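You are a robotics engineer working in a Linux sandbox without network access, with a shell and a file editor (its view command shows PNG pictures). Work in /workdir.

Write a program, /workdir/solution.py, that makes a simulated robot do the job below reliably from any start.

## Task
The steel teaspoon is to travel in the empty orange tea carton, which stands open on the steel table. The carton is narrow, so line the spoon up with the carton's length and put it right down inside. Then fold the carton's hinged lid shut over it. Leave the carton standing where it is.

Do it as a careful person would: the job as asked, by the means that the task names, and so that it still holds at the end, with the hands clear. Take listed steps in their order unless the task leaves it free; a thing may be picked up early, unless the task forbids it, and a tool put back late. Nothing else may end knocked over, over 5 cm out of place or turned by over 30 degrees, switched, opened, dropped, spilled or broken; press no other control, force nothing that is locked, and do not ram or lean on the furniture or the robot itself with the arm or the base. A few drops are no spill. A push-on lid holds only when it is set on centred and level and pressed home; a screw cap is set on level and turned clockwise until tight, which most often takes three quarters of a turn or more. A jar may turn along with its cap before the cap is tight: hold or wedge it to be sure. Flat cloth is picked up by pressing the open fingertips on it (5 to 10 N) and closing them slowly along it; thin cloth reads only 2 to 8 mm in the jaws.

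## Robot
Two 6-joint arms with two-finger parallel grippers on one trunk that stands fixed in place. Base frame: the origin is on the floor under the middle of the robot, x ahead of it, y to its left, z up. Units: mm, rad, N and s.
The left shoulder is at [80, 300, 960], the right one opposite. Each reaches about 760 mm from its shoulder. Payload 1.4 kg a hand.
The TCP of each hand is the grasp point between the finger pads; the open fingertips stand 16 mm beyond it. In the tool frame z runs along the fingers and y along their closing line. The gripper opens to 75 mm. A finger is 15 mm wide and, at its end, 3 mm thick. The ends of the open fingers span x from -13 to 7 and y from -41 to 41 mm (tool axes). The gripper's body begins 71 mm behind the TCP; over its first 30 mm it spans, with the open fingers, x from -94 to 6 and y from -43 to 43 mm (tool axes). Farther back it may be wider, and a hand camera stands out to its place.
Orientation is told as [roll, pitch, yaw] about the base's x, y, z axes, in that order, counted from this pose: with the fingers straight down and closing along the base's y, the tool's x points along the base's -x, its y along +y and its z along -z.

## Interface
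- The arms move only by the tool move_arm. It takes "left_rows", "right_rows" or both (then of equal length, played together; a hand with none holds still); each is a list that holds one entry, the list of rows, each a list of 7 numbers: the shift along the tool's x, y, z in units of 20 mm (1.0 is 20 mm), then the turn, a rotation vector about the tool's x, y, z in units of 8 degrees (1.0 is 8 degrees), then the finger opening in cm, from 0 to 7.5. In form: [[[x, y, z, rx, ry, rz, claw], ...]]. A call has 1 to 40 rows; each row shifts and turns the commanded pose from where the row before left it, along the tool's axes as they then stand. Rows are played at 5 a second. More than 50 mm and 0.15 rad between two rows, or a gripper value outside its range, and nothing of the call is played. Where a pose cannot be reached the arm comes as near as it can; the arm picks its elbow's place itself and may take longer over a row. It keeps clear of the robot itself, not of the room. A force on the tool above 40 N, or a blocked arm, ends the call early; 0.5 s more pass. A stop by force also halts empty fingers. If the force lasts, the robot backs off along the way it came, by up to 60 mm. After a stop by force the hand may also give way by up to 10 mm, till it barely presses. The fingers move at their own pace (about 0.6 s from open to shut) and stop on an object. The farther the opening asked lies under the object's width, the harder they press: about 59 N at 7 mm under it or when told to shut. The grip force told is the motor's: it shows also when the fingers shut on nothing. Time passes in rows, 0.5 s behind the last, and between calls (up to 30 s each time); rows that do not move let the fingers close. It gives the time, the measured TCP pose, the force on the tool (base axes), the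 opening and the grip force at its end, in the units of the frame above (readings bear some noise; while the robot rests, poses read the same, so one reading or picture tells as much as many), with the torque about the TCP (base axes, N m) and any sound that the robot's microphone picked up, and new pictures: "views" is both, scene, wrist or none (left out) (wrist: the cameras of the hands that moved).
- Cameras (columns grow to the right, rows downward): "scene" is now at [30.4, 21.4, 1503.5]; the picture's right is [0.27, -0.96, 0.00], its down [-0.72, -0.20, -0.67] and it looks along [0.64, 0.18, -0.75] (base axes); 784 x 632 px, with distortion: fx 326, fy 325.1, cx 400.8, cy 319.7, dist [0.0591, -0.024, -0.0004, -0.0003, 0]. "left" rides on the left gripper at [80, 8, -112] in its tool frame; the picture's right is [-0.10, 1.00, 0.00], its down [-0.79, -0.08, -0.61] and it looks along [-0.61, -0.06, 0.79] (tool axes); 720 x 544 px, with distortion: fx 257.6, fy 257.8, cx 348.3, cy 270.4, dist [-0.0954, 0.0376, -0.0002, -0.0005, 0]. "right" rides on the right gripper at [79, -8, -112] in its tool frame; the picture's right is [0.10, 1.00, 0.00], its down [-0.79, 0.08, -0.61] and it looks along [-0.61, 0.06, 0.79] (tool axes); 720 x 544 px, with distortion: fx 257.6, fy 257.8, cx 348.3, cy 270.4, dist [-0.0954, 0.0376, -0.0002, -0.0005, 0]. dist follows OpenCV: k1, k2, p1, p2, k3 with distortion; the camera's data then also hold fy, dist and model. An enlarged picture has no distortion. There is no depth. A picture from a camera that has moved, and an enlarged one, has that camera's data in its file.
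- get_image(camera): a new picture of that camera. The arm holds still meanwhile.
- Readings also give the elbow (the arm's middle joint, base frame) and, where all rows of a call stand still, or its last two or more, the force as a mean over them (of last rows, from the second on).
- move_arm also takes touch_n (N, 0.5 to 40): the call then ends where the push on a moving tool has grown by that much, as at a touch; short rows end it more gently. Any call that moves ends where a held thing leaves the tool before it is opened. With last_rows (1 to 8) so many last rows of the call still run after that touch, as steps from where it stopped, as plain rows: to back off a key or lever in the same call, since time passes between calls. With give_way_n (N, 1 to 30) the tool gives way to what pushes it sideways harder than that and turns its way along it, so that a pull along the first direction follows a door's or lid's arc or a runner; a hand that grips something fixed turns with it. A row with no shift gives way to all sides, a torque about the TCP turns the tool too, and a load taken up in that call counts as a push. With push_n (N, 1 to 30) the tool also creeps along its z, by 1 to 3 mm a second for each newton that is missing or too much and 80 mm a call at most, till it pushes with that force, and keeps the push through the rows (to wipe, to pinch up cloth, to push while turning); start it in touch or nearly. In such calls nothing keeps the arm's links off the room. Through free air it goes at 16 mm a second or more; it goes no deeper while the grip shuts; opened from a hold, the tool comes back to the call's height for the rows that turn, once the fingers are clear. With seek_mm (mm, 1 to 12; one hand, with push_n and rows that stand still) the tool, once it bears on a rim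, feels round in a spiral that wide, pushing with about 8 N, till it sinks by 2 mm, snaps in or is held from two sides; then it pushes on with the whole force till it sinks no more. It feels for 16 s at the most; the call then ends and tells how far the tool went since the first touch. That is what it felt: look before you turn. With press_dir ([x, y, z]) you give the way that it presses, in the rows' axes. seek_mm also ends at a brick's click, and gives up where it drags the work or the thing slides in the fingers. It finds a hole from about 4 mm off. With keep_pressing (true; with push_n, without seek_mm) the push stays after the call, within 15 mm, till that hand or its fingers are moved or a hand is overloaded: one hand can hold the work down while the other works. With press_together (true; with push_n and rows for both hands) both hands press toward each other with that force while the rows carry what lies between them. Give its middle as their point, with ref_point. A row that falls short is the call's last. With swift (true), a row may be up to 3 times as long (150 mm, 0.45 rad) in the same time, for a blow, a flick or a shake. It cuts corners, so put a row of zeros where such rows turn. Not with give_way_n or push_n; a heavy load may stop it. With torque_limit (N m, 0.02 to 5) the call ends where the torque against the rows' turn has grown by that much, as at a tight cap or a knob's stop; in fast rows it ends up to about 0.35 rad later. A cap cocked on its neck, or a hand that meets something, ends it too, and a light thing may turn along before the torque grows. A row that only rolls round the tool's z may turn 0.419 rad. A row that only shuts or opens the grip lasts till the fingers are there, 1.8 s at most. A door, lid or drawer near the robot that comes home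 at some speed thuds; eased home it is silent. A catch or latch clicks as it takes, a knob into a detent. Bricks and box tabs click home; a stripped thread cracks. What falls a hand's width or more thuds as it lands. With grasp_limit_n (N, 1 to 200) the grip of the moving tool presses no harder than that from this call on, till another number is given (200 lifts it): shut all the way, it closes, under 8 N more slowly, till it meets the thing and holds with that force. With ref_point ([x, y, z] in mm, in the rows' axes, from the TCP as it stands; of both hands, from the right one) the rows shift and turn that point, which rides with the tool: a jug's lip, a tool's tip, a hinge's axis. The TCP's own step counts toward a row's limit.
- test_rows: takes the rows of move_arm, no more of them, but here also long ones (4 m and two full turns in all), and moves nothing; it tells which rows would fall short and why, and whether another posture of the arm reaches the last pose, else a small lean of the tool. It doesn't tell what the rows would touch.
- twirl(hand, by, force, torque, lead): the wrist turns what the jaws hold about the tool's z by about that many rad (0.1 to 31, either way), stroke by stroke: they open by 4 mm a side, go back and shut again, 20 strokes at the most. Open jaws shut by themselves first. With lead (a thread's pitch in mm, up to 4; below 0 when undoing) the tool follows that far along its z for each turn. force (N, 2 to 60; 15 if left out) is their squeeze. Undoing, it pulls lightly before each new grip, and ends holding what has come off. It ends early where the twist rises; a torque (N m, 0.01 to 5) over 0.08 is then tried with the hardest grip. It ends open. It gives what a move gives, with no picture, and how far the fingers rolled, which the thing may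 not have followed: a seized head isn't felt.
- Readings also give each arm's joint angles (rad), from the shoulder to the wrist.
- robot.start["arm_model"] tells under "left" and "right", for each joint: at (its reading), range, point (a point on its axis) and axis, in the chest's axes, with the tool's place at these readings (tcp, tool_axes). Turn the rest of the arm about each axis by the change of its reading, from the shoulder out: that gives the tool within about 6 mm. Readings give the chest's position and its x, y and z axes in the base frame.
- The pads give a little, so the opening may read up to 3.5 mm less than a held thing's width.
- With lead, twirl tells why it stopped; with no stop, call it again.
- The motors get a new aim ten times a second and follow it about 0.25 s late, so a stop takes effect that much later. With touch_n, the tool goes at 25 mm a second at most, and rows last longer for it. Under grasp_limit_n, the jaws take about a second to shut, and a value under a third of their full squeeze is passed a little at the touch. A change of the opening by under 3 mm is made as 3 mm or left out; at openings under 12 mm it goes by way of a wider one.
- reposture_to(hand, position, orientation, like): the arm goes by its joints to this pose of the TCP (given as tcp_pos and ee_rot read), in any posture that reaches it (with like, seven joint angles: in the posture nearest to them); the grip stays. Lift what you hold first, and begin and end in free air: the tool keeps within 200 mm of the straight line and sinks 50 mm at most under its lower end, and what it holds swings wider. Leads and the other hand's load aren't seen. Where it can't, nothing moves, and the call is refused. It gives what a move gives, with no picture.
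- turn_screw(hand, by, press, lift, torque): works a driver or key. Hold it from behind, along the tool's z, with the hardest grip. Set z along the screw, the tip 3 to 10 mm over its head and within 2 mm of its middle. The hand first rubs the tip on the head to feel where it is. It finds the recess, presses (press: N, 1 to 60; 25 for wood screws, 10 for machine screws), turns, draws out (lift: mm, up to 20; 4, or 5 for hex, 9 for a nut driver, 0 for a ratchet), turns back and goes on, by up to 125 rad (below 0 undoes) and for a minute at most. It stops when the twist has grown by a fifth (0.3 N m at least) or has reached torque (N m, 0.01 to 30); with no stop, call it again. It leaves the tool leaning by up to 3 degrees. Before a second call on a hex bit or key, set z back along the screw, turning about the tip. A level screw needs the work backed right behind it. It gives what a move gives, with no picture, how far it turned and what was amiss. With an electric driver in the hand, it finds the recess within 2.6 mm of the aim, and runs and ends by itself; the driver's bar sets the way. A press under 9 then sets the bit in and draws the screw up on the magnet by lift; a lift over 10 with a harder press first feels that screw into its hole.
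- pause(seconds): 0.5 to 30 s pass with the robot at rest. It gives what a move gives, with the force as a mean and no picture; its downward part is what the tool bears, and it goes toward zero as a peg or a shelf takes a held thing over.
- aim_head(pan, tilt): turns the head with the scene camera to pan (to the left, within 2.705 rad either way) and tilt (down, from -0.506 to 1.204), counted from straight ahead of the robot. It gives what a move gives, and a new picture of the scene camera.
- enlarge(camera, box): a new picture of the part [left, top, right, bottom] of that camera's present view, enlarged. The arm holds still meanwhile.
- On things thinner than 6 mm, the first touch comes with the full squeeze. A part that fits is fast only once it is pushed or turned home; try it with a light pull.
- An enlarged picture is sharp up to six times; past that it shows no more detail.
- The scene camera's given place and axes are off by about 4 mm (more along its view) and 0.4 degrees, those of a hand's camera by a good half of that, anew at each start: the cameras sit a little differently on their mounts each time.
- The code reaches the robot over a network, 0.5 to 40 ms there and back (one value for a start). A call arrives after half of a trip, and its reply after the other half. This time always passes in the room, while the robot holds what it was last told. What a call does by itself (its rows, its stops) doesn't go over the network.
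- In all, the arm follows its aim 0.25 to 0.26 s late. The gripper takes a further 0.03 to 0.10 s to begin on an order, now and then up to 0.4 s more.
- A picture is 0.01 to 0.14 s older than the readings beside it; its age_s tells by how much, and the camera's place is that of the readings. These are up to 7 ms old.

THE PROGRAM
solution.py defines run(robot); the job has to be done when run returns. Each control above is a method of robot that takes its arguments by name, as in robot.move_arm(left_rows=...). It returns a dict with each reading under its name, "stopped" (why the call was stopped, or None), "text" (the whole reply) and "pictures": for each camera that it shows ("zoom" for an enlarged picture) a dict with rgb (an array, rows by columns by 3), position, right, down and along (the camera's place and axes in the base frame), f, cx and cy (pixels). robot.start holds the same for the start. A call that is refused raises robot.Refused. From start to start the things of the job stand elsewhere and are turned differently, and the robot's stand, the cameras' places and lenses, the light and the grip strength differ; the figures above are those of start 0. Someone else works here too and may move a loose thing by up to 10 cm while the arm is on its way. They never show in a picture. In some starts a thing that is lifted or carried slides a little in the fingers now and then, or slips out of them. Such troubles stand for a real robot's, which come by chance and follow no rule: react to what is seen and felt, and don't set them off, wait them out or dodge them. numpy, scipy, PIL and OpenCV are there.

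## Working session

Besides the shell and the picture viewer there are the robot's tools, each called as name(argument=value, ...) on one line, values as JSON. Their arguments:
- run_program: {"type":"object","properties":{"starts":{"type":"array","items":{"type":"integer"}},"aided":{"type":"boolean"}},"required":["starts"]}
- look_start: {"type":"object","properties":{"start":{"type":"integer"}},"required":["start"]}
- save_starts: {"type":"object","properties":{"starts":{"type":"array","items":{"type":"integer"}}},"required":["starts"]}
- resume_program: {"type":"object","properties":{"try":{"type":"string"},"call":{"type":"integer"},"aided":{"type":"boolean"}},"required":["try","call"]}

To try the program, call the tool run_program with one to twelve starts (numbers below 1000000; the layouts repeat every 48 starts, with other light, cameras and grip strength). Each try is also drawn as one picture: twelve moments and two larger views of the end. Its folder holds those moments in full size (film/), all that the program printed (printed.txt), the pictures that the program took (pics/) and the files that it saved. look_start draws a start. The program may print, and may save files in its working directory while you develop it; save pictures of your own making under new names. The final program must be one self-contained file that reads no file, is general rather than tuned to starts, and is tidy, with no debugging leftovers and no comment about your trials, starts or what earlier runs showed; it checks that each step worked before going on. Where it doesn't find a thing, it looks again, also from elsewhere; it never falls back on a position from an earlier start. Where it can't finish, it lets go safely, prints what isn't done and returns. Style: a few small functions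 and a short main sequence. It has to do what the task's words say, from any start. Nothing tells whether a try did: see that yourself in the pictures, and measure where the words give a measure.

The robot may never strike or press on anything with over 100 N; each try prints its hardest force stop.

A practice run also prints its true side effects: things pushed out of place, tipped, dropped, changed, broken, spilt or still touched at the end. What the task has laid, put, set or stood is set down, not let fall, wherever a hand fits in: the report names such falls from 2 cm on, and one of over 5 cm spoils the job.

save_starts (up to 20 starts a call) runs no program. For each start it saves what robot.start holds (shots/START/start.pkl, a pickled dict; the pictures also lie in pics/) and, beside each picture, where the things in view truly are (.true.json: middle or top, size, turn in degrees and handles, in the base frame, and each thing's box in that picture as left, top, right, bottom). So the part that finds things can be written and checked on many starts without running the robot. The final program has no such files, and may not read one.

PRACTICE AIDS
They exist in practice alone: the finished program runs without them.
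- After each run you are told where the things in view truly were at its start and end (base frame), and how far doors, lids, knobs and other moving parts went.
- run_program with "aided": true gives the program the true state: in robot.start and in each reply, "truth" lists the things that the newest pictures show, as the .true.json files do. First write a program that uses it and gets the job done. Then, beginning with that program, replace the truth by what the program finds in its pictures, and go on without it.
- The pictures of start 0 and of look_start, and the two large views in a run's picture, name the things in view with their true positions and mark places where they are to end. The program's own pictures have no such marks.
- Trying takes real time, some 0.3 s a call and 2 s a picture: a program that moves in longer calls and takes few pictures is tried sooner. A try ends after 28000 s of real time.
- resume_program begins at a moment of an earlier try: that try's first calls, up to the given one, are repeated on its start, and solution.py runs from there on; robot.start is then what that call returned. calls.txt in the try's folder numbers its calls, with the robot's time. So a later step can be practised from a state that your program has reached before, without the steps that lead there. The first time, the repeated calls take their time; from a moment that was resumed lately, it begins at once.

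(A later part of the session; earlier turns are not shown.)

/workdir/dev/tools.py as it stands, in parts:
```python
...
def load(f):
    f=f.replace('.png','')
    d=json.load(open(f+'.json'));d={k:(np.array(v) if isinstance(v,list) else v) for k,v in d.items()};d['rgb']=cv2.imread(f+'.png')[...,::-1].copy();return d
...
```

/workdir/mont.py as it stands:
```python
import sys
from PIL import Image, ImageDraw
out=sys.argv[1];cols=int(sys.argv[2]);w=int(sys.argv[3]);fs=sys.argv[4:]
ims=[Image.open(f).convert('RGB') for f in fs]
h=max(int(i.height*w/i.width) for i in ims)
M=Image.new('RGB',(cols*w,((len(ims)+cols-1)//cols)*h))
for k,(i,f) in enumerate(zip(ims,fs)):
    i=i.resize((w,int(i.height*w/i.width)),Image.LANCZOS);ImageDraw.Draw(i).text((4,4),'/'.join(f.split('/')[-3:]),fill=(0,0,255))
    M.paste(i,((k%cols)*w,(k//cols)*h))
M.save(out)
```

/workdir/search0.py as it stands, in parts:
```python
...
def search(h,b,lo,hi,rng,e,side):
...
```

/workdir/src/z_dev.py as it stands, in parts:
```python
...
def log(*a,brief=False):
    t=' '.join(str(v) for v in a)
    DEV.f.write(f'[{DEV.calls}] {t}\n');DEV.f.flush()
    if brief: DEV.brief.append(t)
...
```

```bash
cd /workdir && for s in 17 24; do echo == $s; grep -v ' mv ' runs/018_start$s/log.txt | grep -v -e '\] sight' -e '\] carton' | cut -c1-230 | head -70; done
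```

```text
== 17
[34] spoon head o09 q0.67 [0.67, 0.44] [579.3, -120.3] err [2.0, 0.4, 0.0] yaw 0.2 tilt est 0 true 0
[34] (dir 853 best 54 n1501) [414.0, -6.0]
[34] STAGE 81 r f180 s8 p-32 l0
[39] spoon wrist o11 q0.78 [0.78, 0.57] [578.9, -119.6] err [1.4, 1.4, 0.0] yaw -0.0 tilt est 3 true 0
[46] touch [-0.1, -1.5, -1.6] tool axes [1.2, 0.3, 1.1, 0.0, 0.3, -0.0]
[50] ! the spoon is not held by its edges
[55] spoon head o13 q0.65 [0.65, 0.46] [656.6, -81.2] err [1.1, 0.7, 0.0] yaw 0.4 tilt est 5 true 5
[55] (dir inf best 54 n1501) [479.0, -120.0]
[55] STAGE 116 r f180 s11 p-48 l0
[60] spoon wrist o15 q0.72 [0.72, 0.62] [659.3, -78.3] err [3.7, 3.8, 0.0] yaw 0.5 tilt est 3 true 5
[67] touch [-0.5, -0.6, -0.7] tool axes [0.1, 0.6, 0.9, -0.0, -0.1, -0.0]
[72] hold o16 q0.87 w 4.9 [0.7, 0.9, 0.0, -3.0, -1.0, -0.6] nominal err [5.4, 4.8, 1.0] yaw -0.5 tilt est 4 true 3 | fit err [5.5, 6.1, 0.9] yaw -1.1 tilt est 4 true 3
[79] touch [-0.7, -1.7, -1.8] tool axes [1.1, -0.3, 1.4, -0.3, -0.0, 0.3]
[86] spoon head o18 q0.85 [0.85, 0.48] [483.5, -123.9] err [1.1, -0.0, 0.0] yaw -0.6 tilt est 0 true 0
[86] (dir 122 best 54 n1501) [404.0, -41.0]
[86] STAGE 77 r f0 s0 p-0 l-0
[91] spoon wrist o20 q0.57 [0.57, 0.54] [482.9, -123.6] err [1.8, 0.5, 0.0] yaw 1.8 tilt est 10 true 0
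[99] touch [1.4, -2.1, -2.2, -2.5] tool axes [0.3, 0.3, 2.5, 0.5, 0.0, -0.5]
[104] hold o21 q0.79 w 5.3 [-0.4, 0.2, 0.3, 0.8, 0.6, 1.2] nominal err [-1.3, 0.4, -2.4] yaw -0.8 tilt est 3 true 4 | fit err [-1.3, -0.0, -2.1] yaw 0.5 tilt est 4 true 4
[111] touch [-0.6, -1.1, -1.3] tool axes [0.2, -0.0, 1.3, 0.4, 0.2, -0.1]
[118] spoon head o23 q0.83 [0.83, 0.35] [406.7, -41.4] err [0.2, -1.3, 0.0] yaw -0.0 tilt est 16 true 18
[118] (dir 54 best 54 n1501) 
[118] PICK 54 l f0 s-60 p24 l-0
[123] spoon wrist o25 q0.37 [0.37, 0.28] [408.5, -37.8] err [1.8, 2.1, 0.0] yaw 2.1 tilt est 15 true 18
[123] ! the spoon is not where it was
[128] spoon head o27 q0.81 [0.81, 0.37] [406.5, -41.2] err [0.1, -1.1, 0.0] yaw 0.1 tilt est 17 true 18
[128] (dir 54 best 54 n1501) 
[128] PICK 54 l f0 s-60 p24 l-0
[133] spoon wrist o29 q0.36 [0.36, 0.29] [407.0, -38.0] err [0.5, 2.4, 0.0] yaw 2.8 tilt est 19 true 18
[133] ! the spoon is not where it was
[138] spoon head o31 q0.82 [0.82, 0.36] [406.7, -41.4] err [0.2, -1.3, 0.0] yaw -0.0 tilt est 16 true 18
[138] (dir 54 best 54 n1501) 
[138] PICK 54 l f0 s-60 p24 l-0
[143] spoon wrist o33 q0.37 [0.37, 0.29] [408.2, -37.1] err [1.5, 2.3, 0.0] yaw 1.3 tilt est 10 true 18
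[143] ! the spoon is not where it was
[148] spoon head o35 q0.85 [0.85, 0.4] [406.7, -41.4] err [0.2, -1.2, 0.0] yaw 0.0 tilt est 17 true 18
[148] (dir 54 best 54 n1501) 
[148] PICK 54 l f0 s-60 p24 l-0
[153] spoon wrist o37 q0.37 [0.37, 0.31] [406.1, -38.3] err [-0.3, 2.6, 0.0] yaw 3.6 tilt est 23 true 18
[153] ! the spoon is not where it was
[158] spoon head o39 q0.83 [0.83, 0.39] [406.7, -41.4] err [0.2, -1.2, 0.0] yaw -0.0 tilt est 17 true 18
[158] (dir 54 best 54 n1501) 
[158] PICK 54 l f0 s-60 p24 l-0
[163] spoon wrist o41 q0.37 [0.37, 0.35] [408.7, -37.4] err [2.0, 2.3, 0.0] yaw 1.7 tilt est 12 true 18
[163] ! the spoon is not where it was
[168] spoon head o43 q0.57 [0.57, 0.38] [408.0, -38.0] err [0.0, -2.4, 0.0] yaw -2.7 tilt est 23 true 18
[168] (dir 54 best 54 n1501) 
[168] PICK 54 l f0 s-60 p24 l-0
[173] spoon wrist o45 q0.38 [0.38, 0.3] [409.2, -36.5] err [2.4, 2.8, 0.0] yaw 0.8 tilt est 9 true 18
[173] ! the spoon is not where it was
[178] spoon head o47 q0.79 [0.79, 0.43] [406.6, -41.3] err [0.1, -1.1, 0.0] yaw 0.0 tilt est 17 true 18
[178] (dir 54 best 54 n1501) 
[178] PICK 54 l f0 s-60 p24 l-0
[183] spoon wrist o49 q0.38 [0.38, 0.32] [406.6, -38.1] err [0.0, 2.5, 0.0] yaw 3.1 tilt est 20 true 18
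[183] ! the spoon is not where it was
[183] cpu 51 calls 183
== 24
[22] new orange 0
[39] spoon head o10 q0.38 [0.31, 0.38] [584.5, -381.9] err [-82.7, -359.3, 1.0] yaw 167.9 tilt est 162 true 0
[40] spoon head o11 q0.35 [0.34, 0.35] [223.4, -65.8] err [-440.9, -43.5, 1.0] yaw 91.3 tilt est 165 true 0
[41] spoon head o12 q0.34 [0.22, 0.34] [718.6, -380.3] err [51.5, -358.7, 1.0] yaw 9.2 tilt est 165 true 0
[41] search view 110 0 right 0
[45] spoon wrist o13 q0.80 [0.8, 0.6] [662.7, -20.9] err [-3.1, -1.6, 0.0] yaw 0.5 tilt est 6 true 0
[46] (dir inf best 37 n1501) [478.0, -109.0]
[46] STAGE 175 r f0 s1 p32 l-43
[51] spoon wrist o15 q0.77 [0.77, 0.39] [674.0, -16.8] err [8.2, 2.9, 0.0] yaw 0.8 tilt est 2 true 0
[53] STOP stopped in row 3 (right hand): the force on the tool passed its limit at 40 N (the readings are from after the stop); the commanded pose is now the measured one
[53] ! the right arm was stopped (stopped in row 3 (
[54] STOP stopped in row 3 (right hand): the force on the tool passed its limit at 40 N (the readings are from after the stop); the commanded pose is now the measured one
[54] ! the right arm was stopped (stopped in row 3 (
[59] spoon head o17 q0.43 [0.29, 0.43] [588.1, -382.3] err [-79.1, -359.4, 1.0] yaw 166.8 tilt est 159 true 0
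[60] spoon head o18 q0.31 [0.2, 0.31] [718.4, -380.3] err [51.3, -358.7, 1.0] yaw 9.2 tilt est 165 true 0
[61] spoon head o19 q0.36 [0.36, 0.31] [225.7, -51.9] err [-441.2, -30.2, 0.0] yaw -90.9 tilt est 8 true 0
[61] search view 110 0 right 0
[65] spoon wrist o20 q0.73 [0.73, 0.63] [667.7, -20.1] err [1.8, -0.5, 0.0] yaw 0.2 tilt est 3 true 0
[66] (dir inf best 37 n1501) [522.0, -120.0]
[66] STAGE 184 r f0 s0 p32 l-48
[71] spoon wrist o22 q0.82 [0.82, 0.36] [665.7, -20.3] err [-0.2, -0.1, 0.0] yaw 0.8 tilt est 1 true 0
[76] ! the right arm was stopped (short of its aim)
[82] spoon head o24 q0.33 [0.3, 0.33] [585.6, -381.8] err [-78.7, -360.4, 1.0] yaw 168.2 tilt est 163 true 18
[83] spoon head o25 q0.31 [0.2, 0.31] [753.6, -379.0] err [89.8, -360.0, 1.0] yaw 7.6 tilt est 176 true 18
[84] spoon head o26 q0.34 [0.34, 0.27] [223.7, -63.0] err [-438.7, -42.2, 0.0] yaw 86.7 tilt est 5 true 18
[84] search view 110 0 right 0
[85] ! the right arm was stopped (short of its aim)
[90] spoon head o28 q0.32 [0.26, 0.32] [587.7, -382.2] err [-76.5, -360.3, 1.0] yaw 167.1 tilt est 158 true 18
[91] spoon head o29 q0.30 [0.22, 0.3] [676.7, -377.6] err [13.1, -360.0, 1.0] yaw 4.0 tilt est 168 true 18
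[92] spoon head o30 q0.26 [0.25, 0.26] [759.1, -380.9] err [94.7, -360.0, 1.0] yaw 11.8 tilt est 161 true 18
[92] search view 110 0 right 0
[93] ! the right arm was stopped (short of its aim)
[98] spoon head o32 q0.29 [0.27, 0.29] [709.8, -377.7] err [46.2, -360.0, 1.0] yaw 4.3 tilt est 169 true 18
[99] spoon head o33 q0.33 [0.3, 0.33] [619.1, -380.6] err [-44.9, -358.9, 1.0] yaw 164.6 tilt est 159 true 18
[100] spoon head o34 q0.32 [0.32, 0.3] [225.0, -43.9] err [-438.4, -23.1, 0.0] yaw -89.6 tilt est 4 true 18
[100] search view 110 0 right 0
[104] spoon wrist o35 q0.72 [0.72, 0.43] [666.4, -19.5] err [3.6, 1.5, 0.0] yaw 0.5 tilt est 16 true 18
[105] (dir inf best 37 n1501) [513.0, -119.0]
[105] STAGE 187 r f0 s-7 p32 l-50
[110] spoon wrist o37 q0.66 [0.66, 0.33] [666.5, -20.1] err [3.7, 0.9, 0.0] yaw 0.6 tilt est 17 true 18
[118] touch [23.3, 11.8, 10.9, 10.8] tool axes [-4.1, 10.7, -2.1, -2.2, -0.4, -0.9]
[122] touch [9.1, 8.0, 7.4] tool axes [-1.3, 8.1, -1.4, -2.0, -0.1, -0.6]
[126] ! the spoon is not held by its edges
[131] spoon head o39 q0.31 [0.3, 0.31] [584.6, -381.8] err [-75.6, -356.3, 1.0] yaw 168.1 tilt est 162 true 0
[132] spoon head o40 q0.30 [0.26, 0.3] [720.3, -380.0] err [60.3, -355.7, 1.0] yaw 8.4 tilt est 167 true 0
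[133] spoon head o41 q0.33 [0.28, 0.33] [519.9, 500.4] err [-138.9, 524.1, 1.0] yaw 99.3 tilt est 163 true 0
[133] search view 110 0 right 0
[137] spoon wrist o42 q0.51 [0.48, 0.51] [657.2, -31.7] err [-1.1, -7.5, 1.0] yaw -6.5 tilt est 169 true 0
[138] spoon wrist o43 q0.50 [0.5, 0.38] [910.7, 402.1] err [255.5, 424.4, 0.0] yaw -81.8 tilt est 16 true 0
[139] spoon wrist o44 q0.55 [0.55, 0.46] [896.9, 494.8] err [241.2, 517.3, 0.0] yaw 107.6 tilt est 10 true 0
[140] search view 110 0 left 0
[144] spoon wrist o45 q0.83 [0.83, 0.48] [657.1, -23.4] err [-1.8, -0.8, 0.0] yaw -0.8 tilt est 4 true 0
[145] (dir inf best 37 n1501) [501.0, -121.0]
[145] STAGE 169 r f0 s1 p32 l-40
[150] spoon wrist o47 q0.81 [0.81, 0.49] [658.5, -23.3] err [-0.3, -0.2, 0.0] yaw 0.1 tilt est 0 true 0
[158] touch [13.0, 11.9, 10.8, 10.9] tool axes [-4.9, 11.7, -2.1, -2.8, -0.8, -1.0]
[162] touch [6.0, 5.5, 5.7] tool axes [-2.7, 7.9, 0.6, -2.0, -0.4, -0.3]
[166] ! the spoon is not held by its edges
[171] spoon head o49 q0.37 [0.32, 0.37] [584.4, -381.7] err [-71.9, -351.2, 1.0] yaw 169.5 tilt est 162 true 0
[172] spoon head o50 q0.33 [0.21, 0.33] [710.1, -381.3] err [53.8, -351.0, 1.0] yaw 12.6 tilt est 160 true 0
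[173] spoon head o51 q0.33 [0.33, 0.3] [226.4, -128.9] err [-429.7, -99.1, 0.0] yaw 89.5 tilt est 7 true 0
[173] search view 110 0 right 0
[177] spoon wrist o52 q0.78 [0.78, 0.72] [656.5, -27.9] err [1.7, -0.4, 0.0] yaw -0.6 tilt est 4 true 0
[178] (dir inf best 37 n1501) [526.0, -139.0]
[178] STAGE 164 r f0 s1 p32 l-38
[183] spoon wrist o54 q0.83 [0.83, 0.47] [654.7, -27.6] err [-0.1, 0.4, 0.0] yaw 0.1 tilt est 1 true 0
[192] touch [12.7, 12.6, 10.4, 10.0, 9.2] tool axes [-5.9, 11.0, -0.1, -3.2, -1.1, -0.8]
[196] touch [6.7, 6.3, 5.5] tool axes [-3.7, 7.4, 0.7, -2.2, -0.6, -0.5]
[200] ! the spoon is not held by its edges
[205] spoon head o56 q0.38 [0.29, 0.38] [588.4, -381.8] err [-63.9, -350.3, 1.0] yaw 169.6 tilt est 162 true 18
```

```bash
cd /workdir && python mont.py view/a.png 3 520 runs/018_start13/o01_carton.jpg runs/018_start13/o03_sight.jpg runs/018_start13/o10_sight.jpg runs/018_start17/o25_spoon.jpg runs/018_start8/o11_bare.jpg runs/018_start8/o25_bare.jpg; grep ' mv ' runs/018_start24/log.txt | sed -n '10,45p' | cut -c1-200; cat runs/018_start13/printed.txt | tail -5
```

```text
[31]    mv r 16 [437.0, -21.0, 1112.0] miss [1.1, -1.2, -0.9] 0.5 F [8.0, 4.0, 6.0] w 39.6  
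[35]    mv r 19 [308.0, -301.0, 1163.0] miss [-1.7, 2.3, 0.2] 0.7 F [1.0, 1.0, 3.0] w 39.6  
[42]    mv r 18 [622.0, -17.0, 1089.0] miss [-1.9, -2.6, 3.2] 0.7 F [-14.0, -5.0, -7.0] w 39.6  
[46]    mv r 18 [312.0, -301.0, 1165.0] miss [1.7, 2.3, 2.1] 0.4 F [2.0, 2.0, 3.0] w 39.6  
[47]    mv r 3 [312.0, -301.0, 1164.0] miss [1.6, 2.1, 1.8] 0.4 F [2.0, 1.0, 3.0] w 39.6  
[48]    mv r 33 [656.0, -29.0, 987.0] miss [1.3, -4.2, 2.7] 0.8 F [-8.0, -2.0, -2.0] w 39.6  
[52]    mv r 3 [655.0, -28.0, 978.0] miss [0.6, -2.5, -5.6] 0.7 F [8.0, 2.0, 2.0] w 23.7  
[53]    mv r 4 [658.0, -31.0, 946.0] miss [-6.4, -9.6, -34.2] 5.8 F [-9.0, -2.0, 0.0] w 23.7 stopped in row 3 (right hand): the force on the tool passed its limit at 40 N (the readings are from after 
[54]    mv r 19 [655.0, -32.0, 935.0] miss [343.1, 271.6, -218.3] 46.1 F [9.0, 3.0, -0.0] w 23.7 stopped in row 3 (right hand): the force on the tool passed its limit at 40 N (the readings are from af
[55]    mv r 19 [308.0, -303.0, 1167.0] miss [-2.6, -0.5, 5.1] 2.7 F [1.0, 2.0, 5.0] w 23.7  
[62]    mv r 18 [622.0, -27.0, 1077.0] miss [-2.5, -3.7, 5.5] 1.4 F [-8.0, -2.0, -4.0] w 23.7  
[66]    mv r 18 [308.0, -302.0, 1165.0] miss [-2.4, 1.1, 3.4] 2.5 F [2.0, 1.0, 4.0] w 23.7  
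[67]    mv r 3 [307.0, -302.0, 1164.0] miss [-3.1, 0.8, 2.4] 2.2 F [1.0, 0.0, 3.0] w 39.6  
[68]    mv r 19 [662.0, -28.0, 998.0] miss [0.8, -4.2, 15.8] 2.4 F [-15.0, -4.0, -4.0] w 39.6  
[72]    mv r 3 [660.0, -27.0, 993.0] miss [-0.5, -3.7, 9.9] 1.3 F [-9.0, -3.0, -3.0] w 23.7  
[73]    mv r 7 [662.0, -26.0, 964.0] miss [2.6, -3.1, 20.4] 2.6 F [-10.0, -3.0, -2.0] w 23.7  
[74]    mv r 4 [660.0, -25.0, 941.0] miss [1.4, -1.3, 6.1] 0.9 F [-12.0, -4.0, -1.0] w 23.7  
[75]    mv r 3 [660.0, -23.0, 934.0] miss [1.0, 0.0, 7.3] 0.9 F [-9.0, -3.0, 1.0] w 23.7  
[76]    mv r 5 [662.0, -20.0, 933.0] miss [3.4, 3.6, 14.3] 2.9 F [-12.0, -3.0, 0.0] w 23.7  
[77]    mv r 6 [660.0, -22.0, 960.0] miss [-1.6, -1.6, -22.9] 3.8 F [-9.0, -3.0, -2.0] w 23.7  
[78]    mv r 20 [318.0, -295.0, 1166.0] miss [8.2, 9.0, 2.1] 3.6 F [-2.0, 0.0, -5.0] w 23.7  
[85]    mv r 19 [618.0, 9.0, 1015.0] miss [-0.0, -2.9, -64.8] 9.8 F [-5.0, -4.0, -5.0] w 23.7  
[86]    mv r 27 [311.0, -307.0, 1160.0] miss [0.0, -4.9, -1.0] 6.3 F [1.0, 2.0, -2.0] w 23.7  
[93]    mv r 18 [602.0, 28.0, 1141.0] miss [-4.6, -2.2, 44.1] 6.1 F [-9.0, -5.0, -5.0] w 23.7  
[94]    mv r 19 [312.0, -299.0, 1159.0] miss [2.5, 4.4, -3.4] 0.4 F [1.0, -0.0, 2.0] w 23.7  
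[101]    mv r 19 [626.0, -1.0, 1080.0] miss [1.8, -0.6, 2.1] 0.9 F [-12.0, -7.0, -7.0] w 23.7  
[105]    mv r 19 [313.0, -298.0, 1161.0] miss [3.4, 5.0, -1.8] 0.8 F [1.0, 0.0, 2.0] w 23.7  
[106]    mv r 3 [313.0, -298.0, 1161.0] miss [3.3, 5.0, -1.8] 0.8 F [1.0, 1.0, 2.0] w 39.6  
[107]    mv r 20 [668.0, -24.0, 981.0] miss [0.7, -0.7, -1.0] 0.6 F [-9.0, -2.0, -3.0] w 39.6  
[111]    mv r 3 [667.0, -22.0, 981.0] miss [-0.3, 1.1, -1.5] 0.5 F [-3.0, -1.0, -2.0] w 20.7  
[112]    mv r 6 [669.0, -21.0, 947.0] miss [1.4, 2.3, 4.0] 0.8 F [-11.0, -3.0, 0.0] w 20.7  
[113]    mv r 3 [667.0, -22.0, 935.0] miss [-0.1, 1.6, 1.2] 0.2 F [-15.0, -3.0, -1.0] w 20.7  
[114]    mv r 3 [670.0, -20.0, 933.0] miss [2.4, 3.4, 6.4] 1.9 F [8.0, 3.0, 2.0] w 20.7  
[115]    mv r 5 [670.0, -21.0, 942.0] miss [2.0, 2.8, 23.7] 3.3 F [-13.0, -4.0, 1.0] w 20.7  
[116]    mv r 2 [668.0, -20.0, 930.0] miss [0.9, 3.5, 15.0] 2.5 F [10.0, 2.0, 4.0] w 20.4  
[117]    mv r 2 [667.0, -21.0, 930.0] miss [0.0, 3.0, 17.1] 2.5 F [-14.0, -3.0, 0.0] w 20.7  
not done
 spoon is out of reach | PICK inf l f0 s-55 p-32 l-0 | ! the spoon is out of reach | PICK inf l f0 s-55 p-32 l-0 | ! the spoon is out of reach | PICK inf l f0 s-55 p-32 l-0 | ! the spoon is out of reach | PICK inf l f0 s-55 p-32 l-0 | ! the spoon is out of reach | PICK inf l f0 s-55 p-32 l-0 | ! the spoon is out of reach | PICK inf l f0 s-55 p-32 l-0 | ! the spoon is out of reach | cpu 42 calls 93
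```

View /workdir/view/a.png

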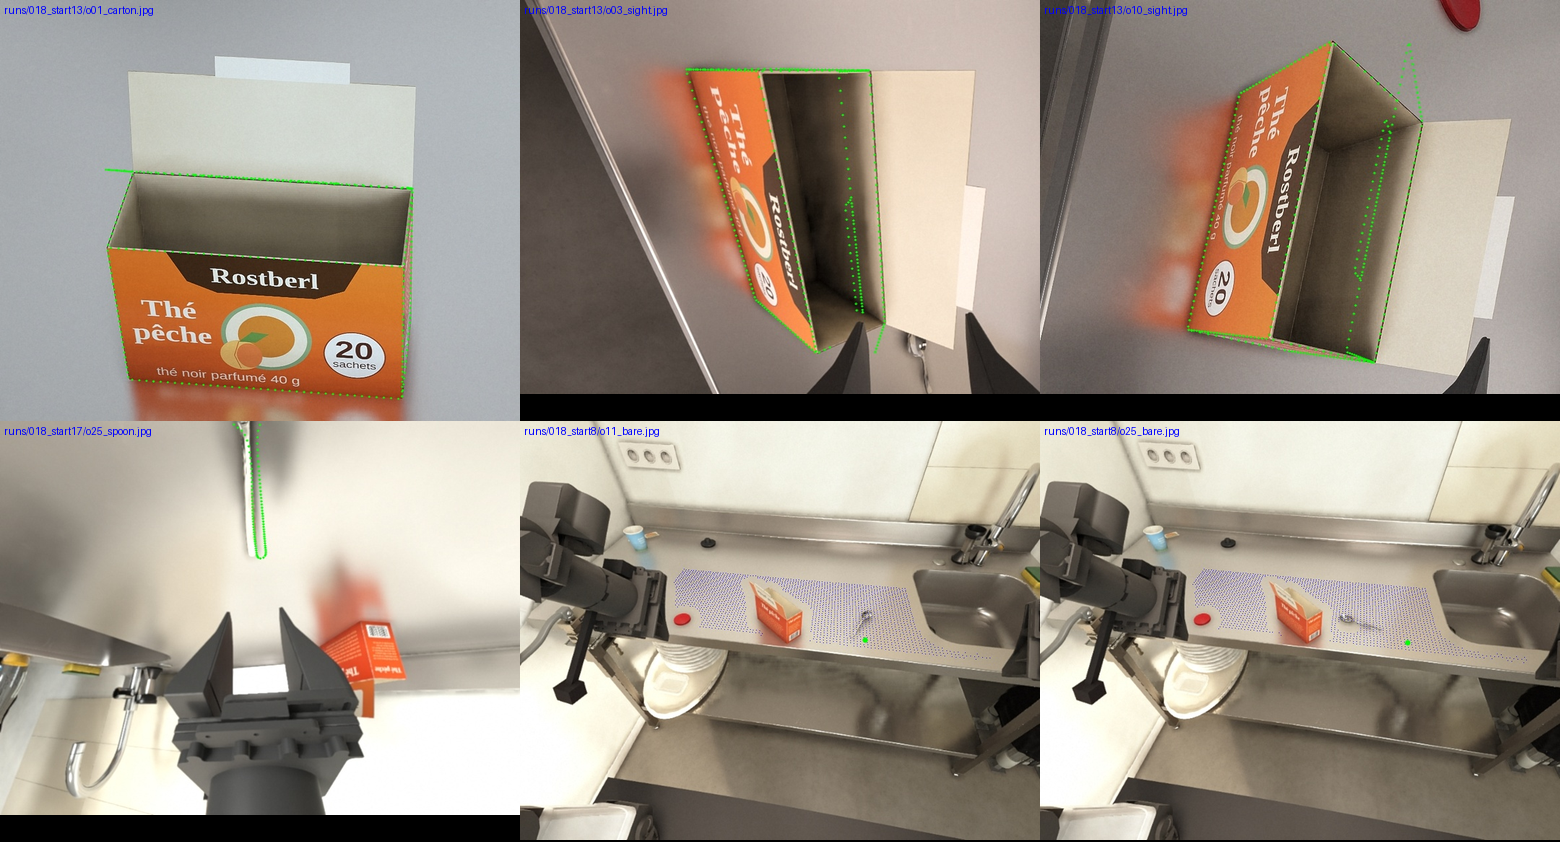

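```bash
cd /workdir && ls runs/018_start24 runs/018_start24/film | grep -v -e '^[do][0-9]' | tr '\n' ' '; sed -n '46,56p;83,95p' runs/018_start24/calls.txt | cut -c1-260; grep ' mv ' runs/018_start24/log.txt | sed -n '1,10p;46,75p' | cut -c1-130
```

```text
runs/018_start24: calls.txt film film.png log.txt pics printed.txt solution.py  runs/018_start24/film: 00_0s.png 01_35s.png 02_59s.png 03_98s.png 04_124s.png 05_154s.png 06_215s.png 07_270s.png 08_323s.png 09_344s.png 10_383s.png 11_406s.png 46 75.8 s move_arm
47 84.8 s move_arm
48 92.5 s move_arm
49 93.6 s pause
50 93.6 s get_image
51 93.7 s enlarge
52 96.6 s move_arm
53 98.0 s move_arm
54 99.0 s move_arm
55 103.4 s move_arm
56 103.4 s get_image
83 142.1 s enlarge
84 142.8 s enlarge
85 147.8 s move_arm
86 154.3 s move_arm
87 154.4 s get_image
88 154.4 s enlarge
89 155.1 s get_image
90 155.7 s enlarge
91 156.3 s enlarge
92 156.9 s enlarge
93 161.8 s move_arm
94 166.2 s move_arm
95 166.2 s get_image
[1]    mv l 12 [321.0, 299.0, 1176.0] miss [2.4, -0.6, -2.7] 0.5 F [2.0, 0.0, 2.0] w 39.9  
[2]    mv r 12 [321.0, -300.0, 1176.0] miss [2.3, -0.2, -2.1] 0.4 F [-0.0, 0.0, -3.0] w 39.6  
[5]    mv l 13 [508.0, 111.0, 1117.0] miss [-0.3, 2.5, -3.1] 0.6 F [-4.0, 1.0, -4.0] w 39.9  
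[9]    mv l 25 [482.0, 47.0, 1136.0] miss [1.9, -0.3, -5.3] 0.8 F [5.0, -4.0, 4.0] w 39.9  
[13]    mv l 22 [464.0, 50.0, 1146.0] miss [1.8, -1.8, -3.2] 0.6 F [4.0, -2.0, 4.0] w 39.9  
[17]    mv l 13 [311.0, 299.0, 1172.0] miss [1.8, 0.0, 1.1] 0.2 F [-0.0, -1.0, -1.0] w 39.9  
[18]    mv r 19 [432.0, 20.0, 1130.0] miss [-0.9, -2.4, 0.8] 0.7 F [-3.0, -4.0, -3.0] w 39.6  
[23]    mv r 25 [470.0, -27.0, 1126.0] miss [0.2, 0.6, 3.5] 1.5 F [-7.0, -2.0, -6.0] w 39.6  
[27]    mv r 14 [449.0, 6.0, 1133.0] miss [1.7, -0.5, -6.0] 1.2 F [4.0, 2.0, 2.0] w 39.6  
[31]    mv r 16 [437.0, -21.0, 1112.0] miss [1.1, -1.2, -0.9] 0.5 F [8.0, 4.0, 6.0] w 39.6  
[118]    mv r 2 [669.0, -20.0, 929.0] miss [1.6, 3.7, 19.9] 3.1 F [9.0, 2.0, 4.0] w 20.4  
[119]    mv r 3 [667.0, -21.0, 926.0] miss [0.3, 2.7, 16.7] 2.1 F [-14.0, -4.0, 1.0] w 13.2  
[120]    mv r 4 [668.0, -21.0, 928.0] miss [0.9, 2.7, 9.2] 1.5 F [10.0, 2.0, 4.0] w 12.9  
[121]    mv r 2 [667.0, -20.0, 927.0] miss [0.2, 3.8, 11.2] 2.1 F [11.0, 2.0, 4.0] w 12.9  
[122]    mv r 2 [667.0, -20.0, 926.0] miss [-0.2, 3.6, 13.6] 2.5 F [9.0, 2.0, 5.0] w 12.9  
[123]    mv r 7 [667.0, -23.0, 919.0] miss [0.1, 1.1, 6.3] 0.8 F [3.0, 1.0, 3.0] w 0.0  
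[124]    mv r 9 [664.0, -25.0, 960.0] miss [-2.2, -1.0, -23.0] 3.1 F [13.0, 4.0, 1.0] w 0.0  
[127]    mv r 20 [312.0, -298.0, 1162.0] miss [2.2, 5.1, -1.0] 1.0 F [2.0, 2.0, 5.0] w 0.0  
[134]    mv r 18 [636.0, -46.0, 1072.0] miss [-1.3, -0.5, -3.0] 0.6 F [-7.0, -2.0, -4.0] w 0.0  
[140]    mv r 18 [312.0, -297.0, 1160.0] miss [2.6, 5.7, -2.5] 0.7 F [2.0, 1.0, 3.0] w 0.0  
[141]    mv l 16 [631.0, 96.0, 1090.0] miss [1.5, 3.7, 5.9] 0.9 F [-10.0, 3.0, -4.0] w 39.9  
[145]    mv l 16 [315.0, 298.0, 1175.0] miss [5.0, -0.6, 3.6] 1.0 F [2.0, -1.0, 3.0] w 39.9  
[146]    mv r 3 [310.0, -298.0, 1159.0] miss [0.6, 5.4, -3.9] 0.7 F [1.0, 1.0, 3.0] w 39.9  
[147]    mv r 27 [648.0, -27.0, 983.0] miss [-0.6, 0.4, -1.1] 0.5 F [-15.0, -4.0, -4.0] w 39.9  
[151]    mv r 3 [650.0, -25.0, 983.0] miss [1.1, 2.6, -1.4] 0.3 F [6.0, 1.0, 2.0] w 21.0  
[152]    mv r 7 [652.0, -23.0, 945.0] miss [0.8, 3.3, 1.1] 0.9 F [-10.0, -4.0, -2.0] w 21.0  
[153]    mv r 3 [650.0, -25.0, 937.0] miss [-0.5, 2.1, 1.7] 0.3 F [-12.0, -4.0, -2.0] w 21.0  
[154]    mv r 3 [652.0, -25.0, 936.0] miss [1.2, 2.0, 8.1] 1.2 F [8.0, 3.0, 3.0] w 21.0  
[155]    mv r 5 [654.0, -21.0, 933.0] miss [2.9, 5.5, 13.5] 2.9 F [6.0, 2.0, 4.0] w 20.7  
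[156]    mv r 2 [653.0, -21.0, 932.0] miss [2.5, 5.6, 15.4] 3.1 F [7.0, 3.0, 6.0] w 20.7  
[157]    mv r 2 [652.0, -21.0, 931.0] miss [1.6, 5.6, 17.3] 3.4 F [-13.0, -3.0, 0.0] w 21.0  
[158]    mv r 2 [653.0, -21.0, 931.0] miss [2.3, 5.9, 20.4] 3.7 F [-12.0, -3.0, -0.0] w 21.0  
[159]    mv r 3 [653.0, -21.0, 925.0] miss [2.7, 5.5, 14.8] 3.2 F [4.0, 1.0, 4.0] w 12.9  
[160]    mv r 4 [653.0, -22.0, 926.0] miss [2.1, 5.1, 6.4] 2.2 F [-7.0, -1.0, 0.0] w 12.9  
[161]    mv r 2 [653.0, -21.0, 926.0] miss [1.9, 5.8, 8.9] 2.6 F [-0.0, 1.0, 3.0] w 12.9  
[162]    mv r 2 [652.0, -21.0, 926.0] miss [2.0, 5.3, 12.1] 2.5 F [1.0, 1.0, 3.0] w 12.9  
[163]    mv r 7 [651.0, -23.0, 919.0] miss [0.9, 4.2, 5.1] 1.6 F [6.0, 2.0, 3.0] w 0.0  
[164]    mv r 9 [648.0, -27.0, 964.0] miss [-1.6, 0.1, -20.2] 2.4 F [-7.0, -1.0, -3.0] w 0.0  
[167]    mv r 19 [312.0, -297.0, 1160.0] miss [2.6, 6.0, -3.0] 0.7 F [2.0, -0.0, 4.0] w 0.0  
[174]    mv r 18 [648.0, -27.0, 1071.0] miss [-0.1, 0.1, -9.3] 1.0 F [-7.0, -2.0, -4.0] w 0.0  
```

```bash
cd /workdir && python - <<'E'
import glob,re
for f in sorted(glob.glob('runs/01[4-8]_start*/log.txt')):
    big=[]
    for l in open(f):
        m=re.search(r'\[(\d+)\]\s+mv (\w) (\d+) \[(.*?)\] miss \[(.*?)\] ([\d.]+)',l)
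        if m:
            v=[float(x) for x in m[5].split(',')]
            if max(map(abs,v))>19 or float(m[6])>3.5: big.append((m[1],m[2],m[3],m[4],m[5],m[6]))
    if big: print(f,len(big)); [print('   ',b) for b in big[:6]]
E
```

```text
runs/015_start3/log.txt 1
    ('48', 'r', '9', '661.0, -181.0, 941.0', '19.2, -13.4, -36.7', '0.8')
runs/016_start1/log.txt 1
    ('82', 'r', '4', '658.0, 145.0, 1031.0', '3.4, -1.4, -19.5', '2.2')
runs/016_start3/log.txt 1
    ('89', 'r', '19', '557.0, -248.0, 979.0', '-41.2, -362.3, -167.2', '104.4')
runs/017_start1/log.txt 1
    ('467', 'r', '10', '502.0, -178.0, 933.0', '19.9, -16.9, -47.9', '1.5')
runs/017_start14/log.txt 5
    ('105', 'r', '18', '413.0, -94.0, 981.0', '-2.8, 15.9, 3.2', '17.3')
    ('108', 'r', '7', '412.0, -93.0, 982.0', '-4.5, 5.6, 1.6', '28.1')
    ('109', 'r', '5', '418.0, -91.0, 969.0', '-8.0, 17.5, 13.1', '27.5')
    ('133', 'r', '18', '371.0, -63.0, 987.0', '-5.3, 10.3, 7.2', '10.5')
    ('136', 'r', '6', '371.0, -63.0, 988.0', '-38.5, 42.8, 6.6', '25.2')
runs/017_start17/log.txt 17
    ('56', 'r', '19', '460.0, -201.0, 985.0', '4.3, -8.8, 7.3', '9.4')
    ('59', 'r', '4', '460.0, -202.0, 985.0', '6.8, -12.3, 3.6', '13.0')
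    ('60', 'r', '5', '463.0, -200.0, 981.0', '7.5, -24.0, 24.6', '12.6')
    ('61', 'r', '6', '461.0, -188.0, 951.0', '4.9, -13.0, 5.8', '8.9')
    ('72', 'r', '9', '445.0, -225.0, 937.0', '2.2, 17.1, -49.6', '2.0')
    ('84', 'r', '19', '441.0, -256.0, 984.0', '3.5, -11.3, 4.9', '9.9')
runs/017_start21/log.txt 5
    ('37', 'r', '10', '476.0, -226.0, 964.0', '3.2, 5.8, -24.7', '1.4')
    ('140', 'r', '18', '485.0, -167.0, 1001.0', '7.9, 0.8, 27.0', '15.9')
    ('233', 'r', '10', '480.0, -134.0, 949.0', '9.7, 12.4, -31.9', '1.1')
    ('268', 'r', '10', '512.0, -153.0, 949.0', '11.4, -2.0, -38.9', '1.0')
    ('535', 'r', '10', '474.0, -124.0, 957.0', '2.5, 9.8, -23.9', '1.3')
runs/017_start36/log.txt 7
    ('105', 'r', '18', '455.0, -145.0, 992.0', '-6.4, 0.5, 15.0', '12.4')
    ('127', 'r', '10', '484.0, -117.0, 949.0', '4.1, 12.3, -30.0', '1.2')
    ('334', 'r', '10', '484.0, -126.0, 933.0', '10.3, 10.1, -53.5', '1.1')
    ('371', 'r', '10', '476.0, -156.0, 946.0', '11.6, -3.5, -40.5', '1.1')
    ('505', 'r', '10', '472.0, -148.0, 956.0', '11.0, 2.1, -21.6', '0.9')
    ('530', 'r', '18', '479.0, -162.0, 990.0', '0.7, -3.0, 18.9', '16.7')
runs/018_start16/log.txt 1
    ('55', 'r', '9', '609.0, -59.0, 975.0', '-3.6, -1.8, -25.0', '4.0')
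runs/018_start17/log.txt 1
    ('69', 'r', '9', '659.0, -78.0, 960.0', '-0.5, 0.5, -24.5', '2.5')
runs/018_start21/log.txt 1
    ('49', 'r', '9', '492.0, -163.0, 961.0', '-1.8, -0.0, -25.0', '3.5')
runs/018_start24/log.txt 17
    ('53', 'r', '4', '658.0, -31.0, 946.0', '-6.4, -9.6, -34.2', '5.8')
    ('54', 'r', '19', '655.0, -32.0, 935.0', '343.1, 271.6, -218.3', '46.1')
    ('73', 'r', '7', '662.0, -26.0, 964.0', '2.6, -3.1, 20.4', '2.6')
    ('77', 'r', '6', '660.0, -22.0, 960.0', '-1.6, -1.6, -22.9', '3.8')
    ('78', 'r', '20', '318.0, -295.0, 1166.0', '8.2, 9.0, 2.1', '3.6')
    ('85', 'r', '19', '618.0, 9.0, 1015.0', '-0.0, -2.9, -64.8', '9.8')
runs/018_start8/log.txt 1
    ('332', 'r', '9', '610.0, -192.0, 964.0', '-0.3, 1.0, -19.5', '2.6')
```

```bash
cd /workdir && cat > solution.py <<'E'
import numpy as np
def run(robot):
    def show(r): print(r['time_s'],r['right_tcp_pos'],np.round(np.degrees(r['right_joint angles']),1).tolist(),r['right_contact_force'],r['stopped'])
    show(robot.start)
    for k in range(6): show(robot.pause(seconds=0.5))
    for k in range(4): show(robot.move_arm(right_rows=[[[0,0,0,0,0,0,2.2]]*(1+k)]))
    for k in range(6): show(robot.pause(seconds=0.5))
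    print(robot.pause(seconds=0.5)['text'])
E
```

```text
(no output)
```

resume_program(try="018_start24", call=48, aided=true)

```text
start 24: the program ran to its end; ended at 111 s after 17 calls; force stops 0; side effects: none; picture: runs/019_start24/film.png
truly, at the start (base frame, mm): teaspoon middle [673.0, -21.0, 911.0], turned -179.0 degrees; tea box middle [514.0, 42.0, 954.0], turned 127.0 degrees; tea box lid middle [484.0, 20.0, 1036.0], turned to 105.0 degrees (shut 0.0, open 105.0); red jar lid middle [648.0, 361.0, 907.0], turned -90.0 degrees; can opener head middle [345.0, 643.0, 917.0], slid to -0.0 (shut 0.0, open 100.0); can opener crank middle [253.0, 643.0, 1017.0], turned to 0.0 degrees (shut 0.0, open 360.0)
truly, at the end (base frame, mm): teaspoon middle [673.0, -21.0, 911.0], turned -179.0 degrees; tea box middle [514.0, 42.0, 954.0], turned 127.0 degrees; tea box lid middle [484.0, 20.0, 1036.0], turned to 105.0 degrees (shut 0.0, open 105.0); can opener crank middle [253.0, 643.0, 1017.0], turned to 0.0 degrees (shut 0.0, open 360.0); red jar lid middle [648.0, 361.0, 907.0], turned -90.0 degrees; can opener head middle [345.0, 643.0, 917.0], slid to -0.0 (shut 0.0, open 100.0)
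truly, parts that move: tea box lid turns from 0 (shut) to 105 (open) degrees: 105 at the start, 105 to 105 on the way, 105 at the end; can opener head slides from 0 (shut) to 100 (open) mm: -0 at the start, -0 to -0 on the way, -0 at the end; can opener crank turns from 0 (shut) to 360 (open) degrees: 0 at the start, 0 to 0 on the way, 0 at the end
92.5 [661.1, -26.3, 1011.8] [16.0, 60.6, 0.0, 28.1, 33.9, 64.0, 38.9] [-8.2, -2.8, -2.9] None
93.6 [661.0, -26.3, 1011.9] [16.0, 60.6, 0.0, 28.1, 33.9, 64.0, 38.9] [-8.0, -2.4, -1.6] None
94.6 [661.0, -26.2, 1011.9] [16.0, 60.6, 0.0, 28.1, 33.9, 64.0, 38.9] [-7.7, -2.4, -2.3] None
95.7 [661.0, -26.1, 1012.0] [16.0, 60.6, 0.0, 28.1, 34.0, 64.0, 38.9] [-7.5, -1.4, -2.3] None
96.7 [661.0, -26.1, 1012.1] [16.0, 60.6, 0.0, 28.0, 34.0, 64.0, 38.9] [-7.5, -1.7, -1.8] None
97.7 [661.0, -26.0, 1012.1] [16.0, 60.6, 0.0, 28.0, 34.0, 64.0, 38.9] [-7.0, -2.6, -1.2] None
98.8 [661.0, -25.9, 1012.2] [16.0, 60.6, 0.0, 28.0, 34.0, 64.0, 38.9] [-8.3, -2.7, -2.0] None
100.5 [661.0, -24.0, 1001.3] [16.1, 61.4, 0.0, 28.7, 33.4, 63.8, 39.3] [12.6, 3.2, 2.4] None
101.5 [660.1, -24.5, 996.6] [16.1, 61.4, 0.0, 29.4, 33.4, 63.8, 39.3] [10.9, 2.7, 1.9] None
102.6 [660.0, -24.5, 996.6] [16.1, 61.4, 0.0, 29.4, 33.4, 63.8, 39.3] [10.7, 3.4, 1.3] None
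104.0 [660.0, -24.4, 996.7] [16.1, 61.3, 0.0, 29.5, 33.4, 63.8, 39.3] [11.3, 3.0, 1.2] None
105.0 [659.9, -24.4, 996.7] [16.1, 61.3, 0.0, 29.5, 33.4, 63.8, 39.3] [11.2, 2.5, 1.7] None
106.0 [659.9, -24.3, 996.7] [16.1, 61.3, 0.0, 29.5, 33.4, 63.8, 39.3] [10.9, 3.1, 1.3] None
107.1 [659.9, -24.3, 996.8] [16.1, 61.3, 0.0, 29.5, 33.4, 63.8, 39.3] [10.0, 2.9, 1.2] None
108.1 [659.8, -24.2, 996.8] [16.1, 61.3, 0.0, 29.5, 33.4, 63.8, 39.3] [10.1, 2.3, 1.7] None
109.2 [659.8, -24.2, 996.8] [16.1, 61.3, 0.0, 29.5, 33.4, 63.8, 39.3] [10.3, 2.2, 1.6] None
110.2 [659.7, -24.2, 996.9] [16.1, 61.3, 0.0, 29.5, 33.4, 63.8, 39.3] [10.4, 2.1, 1.3] None
time_s: 111.2
left_tcp_pos: [320.3, 300.5, 1179.7]
left_ee_rot: [0.001, -0.701, 0.0]
left_contact_force: [0.3, -0.2, -0.3]
left_mean force: [-0.11, -0.5, -0.16]
left_torque: [0.0, -0.02, 0.05]
left_grip_width: 39.9
left_gripper_force: 0.0
left_joint angles: [-0.002, -0.239, 0.0, 1.283, 1.396, 1.571, -0.002]
left_elbow: [16.8, 299.9, 1216.2]
right_tcp_pos: [659.7, -24.1, 996.9]
right_ee_rot: [0.958, -0.504, -0.426]
right_contact_force: [9.9, 2.4, 1.2]
right_mean force: [9.79, 2.43, 1.27]
right_torque: [-0.02, 0.12, 0.02]
right_grip_width: 23.7
right_gripper_force: 0.0
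right_joint angles: [0.281, 1.07, 0.0, 0.515, 0.581, 1.114, 0.686]
right_elbow: [301.9, -230.0, 1087.0]
chest position: [0.2, -0.0, 960.1]
chest axes: [[1.0, 0.0, 0.0], [0.0, 1.0, 0.0], [0.0, 0.0, 1.0]]
head pan, tilt: [0.279, 0.757]
```

```bash
cd /workdir && cat > solution.py <<'E'
import numpy as np
def run(robot):
    def show(r): print(r['time_s'],r['right_tcp_pos'],np.round(np.degrees(r['right_joint angles']),1).tolist(),r['right_contact_force'],r['stopped'])
    show(robot.start);print(robot.start['text'][:300])
    for k in range(3): show(robot.pause(seconds=0.5))
    for k in range(8): show(robot.move_arm(right_rows=[[[0,0,0,0,0,0,2.2]]*(1+k%2)]))
    print(robot.move_arm(right_rows=[[[0,0,0,0,0,0,2.2]]])['text'][:200])
E
python - <<'E'
import pickle,numpy as np
s=pickle.load(open('/workdir/shots/24/start.pkl','rb'))
for side in ('left','right'):
    m=s['arm_model'][side]
    print([np.round(np.degrees(j['range']),1).tolist() for j in m['joints']] if 'joints' in m else m)
E
```

```text
{'at': [0.00489, 0.13404, 0.0, 2.06141, 0.93689, 1.57516, -0.00419], 'range': [[-2.58309, 3.01942], [-1.53589, 2.05949], [0.0, 0.0], [0.03491, 3.05433], [-1.53589, 1.53589], [0.03491, 3.10669], [-2.05949, 2.05949]], 'point': [[60.0, 300.0, -40.9], [80.0, 299.9, 0.0], [80.0, 299.9, 0.0], [115.3, 299.7, 261.6], [349.1, 298.6, 167.0], [389.3, 298.4, 93.4], [350.1, 298.8, 57.7]], 'axis': [[0.0, 0.0, -1.0], [0.0048, 1.0, 0.0], [0.0, 0.0, 0.0], [0.0048, 1.0, 0.0], [0.0048, 1.0, 0.0], [0.9999, -0.0048, 0.0092], [-0.0092, -0.0043, 0.9999]], 'slides': [False, False, False, False, False, False, False], 'tcp': [307.3, 299.7, -73.7], 'tool_axes': [[-0.9999, 0.009, -0.0092], [0.0089, 1.0, 0.0044], [0.0092, 0.0043, -0.9999]]}
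{'at': [-0.00349, 0.13579, 0.0, 2.06438, 0.92886, 1.56573, -0.00419], 'range': [[-2.58309, 3.01942], [-1.53589, 2.05949], [0.0, 0.0], [0.03491, 3.05433], [-1.53589, 1.53589], [0.03491, 3.10669], [-2.05949, 2.05949]], 'point': [[60.0, -300.0, -40.9], [80.0, -300.0, 0.0], [80.0, -300.0, 0.0], [115.7, -300.2, 261.6], [349.1, -301.0, 165.9], [389.6, -301.1, 92.4], [350.5, -300.8, 56.6]], 'axis': [[0.0, 0.0, 1.0], [0.0035, 1.0, 0.0], [0.0, 0.0, 0.0], [0.0035, 1.0, 0.0], [0.0035, 1.0, 0.0], [-0.9999, 0.0035, -0.0126], [0.0127, 0.005, -0.9999]], 'slides': [False, False, False, False, False, False, False], 'tcp': [308.2, -300.2, -75.0], 'tool_axes': [[-0.9999, -0.0007, -0.0127], [-0.0007, 1.0, 0.005], [0.0127, 0.005, -0.9999]]}
```

resume_program(try="018_start24", call=85, aided=true)

```text
start 24: the program ran to its end; ended at 159 s after 12 calls; force stops 2, the hardest at 40 N; side effects: none; picture: runs/020_start24/film.png
truly, at the start (base frame, mm): teaspoon middle [673.0, -21.0, 911.0], turned -179.0 degrees; tea box middle [514.0, 42.0, 954.0], turned 127.0 degrees; tea box lid middle [484.0, 20.0, 1036.0], turned to 105.0 degrees (shut 0.0, open 105.0); red jar lid middle [648.0, 361.0, 907.0], turned -90.0 degrees; can opener head middle [345.0, 643.0, 917.0], slid to -0.0 (shut 0.0, open 100.0); can opener crank middle [253.0, 643.0, 1017.0], turned to 0.0 degrees (shut 0.0, open 360.0)
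truly, at the end (base frame, mm): teaspoon middle [670.0, -20.0, 911.0], turned -179.0 degrees; tea box middle [514.0, 42.0, 954.0], turned 127.0 degrees; tea box lid middle [484.0, 20.0, 1036.0], turned to 105.0 degrees (shut 0.0, open 105.0); red jar lid middle [648.0, 361.0, 907.0], turned -90.0 degrees; can opener crank middle [253.0, 643.0, 1017.0], turned to 0.0 degrees (shut 0.0, open 360.0); silver drive wheel middle [370.0, 643.0, 953.0], turned to 0.0 degrees (shut 0.0, open 360.0); can opener head middle [345.0, 643.0, 917.0], slid to -0.0 (shut 0.0, open 100.0)
truly, parts that move: tea box lid turns from 0 (shut) to 105 (open) degrees: 105 at the start, 105 to 105 on the way, 105 at the end; can opener head slides from 0 (shut) to 100 (open) mm: -0 at the start, -0 to -0 on the way, -0 at the end; can opener crank turns from 0 (shut) to 360 (open) degrees: 0 at the start, 0 to 0 on the way, 0 at the end; silver drive wheel turns from 0 (shut) to 360 (open) degrees: 0 at the start, 0 to 0 on the way, 0 at the end
147.8 [623.2, 15.5, 1037.2] [31.1, 58.8, 0.0, 18.4, 56.3, 82.3, -82.8] [-5.5, -4.0, -5.9] None
time_s: 147.8
left_tcp_pos: [320.4, 300.5, 1179.6]
left_ee_rot: [0.001, -0.701, 0.0]
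left_contact_force: [0.2, 0.0, 0.8]
left_torque: [-0.01, 0.01, 0.02]
left_grip_width: 39.9
left_gripper_force: 0.1
left_joint angles: [-0.002, -0.239, 0.0, 1.283, 1.396, 1.571, -0.002]
left_elbow: [16.8, 299.9, 1216
148.9 [625.8, 17.2, 1038.3] [31.1, 59.0, 0.0, 18.3, 55.4, 82.3, -82.8] [-1.5, -1.6, -4.7] None
149.9 [625.7, 17.3, 1038.4] [31.1, 59.0, 0.0, 18.3, 55.4, 82.3, -82.8] [-2.8, -1.2, -4.1] None
150.9 [625.7, 17.3, 1038.6] [31.2, 59.0, 0.0, 18.3, 55.4, 82.3, -82.8] [-1.5, -1.9, -4.5] None
151.7 [625.7, 17.3, 1038.7] [31.2, 59.0, 0.0, 18.3, 55.4, 82.3, -82.8] [-0.8, -1.1, -4.7] None
152.7 [625.6, 17.4, 1038.8] [31.2, 59.0, 0.0, 18.3, 55.4, 82.3, -82.8] [-2.1, -1.7, -5.1] None
153.4 [625.6, 17.4, 1038.9] [31.2, 59.0, 0.0, 18.3, 55.4, 82.3, -82.8] [-1.8, -0.8, -5.1] None
154.3 [625.6, 17.5, 1039.1] [31.2, 59.0, 0.0, 18.3, 55.4, 82.3, -82.8] [-2.2, -1.5, -5.3] None
155.1 [625.5, 17.5, 1039.2] [31.2, 59.0, 0.0, 18.3, 55.4, 82.3, -82.8] [-1.8, -1.4, -4.9] None
156.1 [625.6, 17.5, 1039.4] [31.2, 58.9, 0.0, 18.3, 55.4, 82.3, -82.8] [-1.7, -1.2, -5.1] None
156.8 [625.6, 17.6, 1039.5] [31.2, 58.9, 0.0, 18.3, 55.4, 82.3, -82.8] [-1.5, -0.2, -4.6] None
157.7 [625.6, 17.6, 1039.6] [31.2, 58.9, 0.0, 18.3, 55.4, 82.3, -82.8] [-1.5, -1.2, -4.3] None
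time_s: 158.5
left_tcp_pos: [320.4, 300.5, 1179.6]
left_ee_rot: [0.001, -0.701, 0.0]
left_contact_force: [0.5, 0.1, 0.9]
left_mean force: [0.1, -0.02, 0.03]
left_torque: [-0.03, 0.0, 0.0]
left_grip_wi
```

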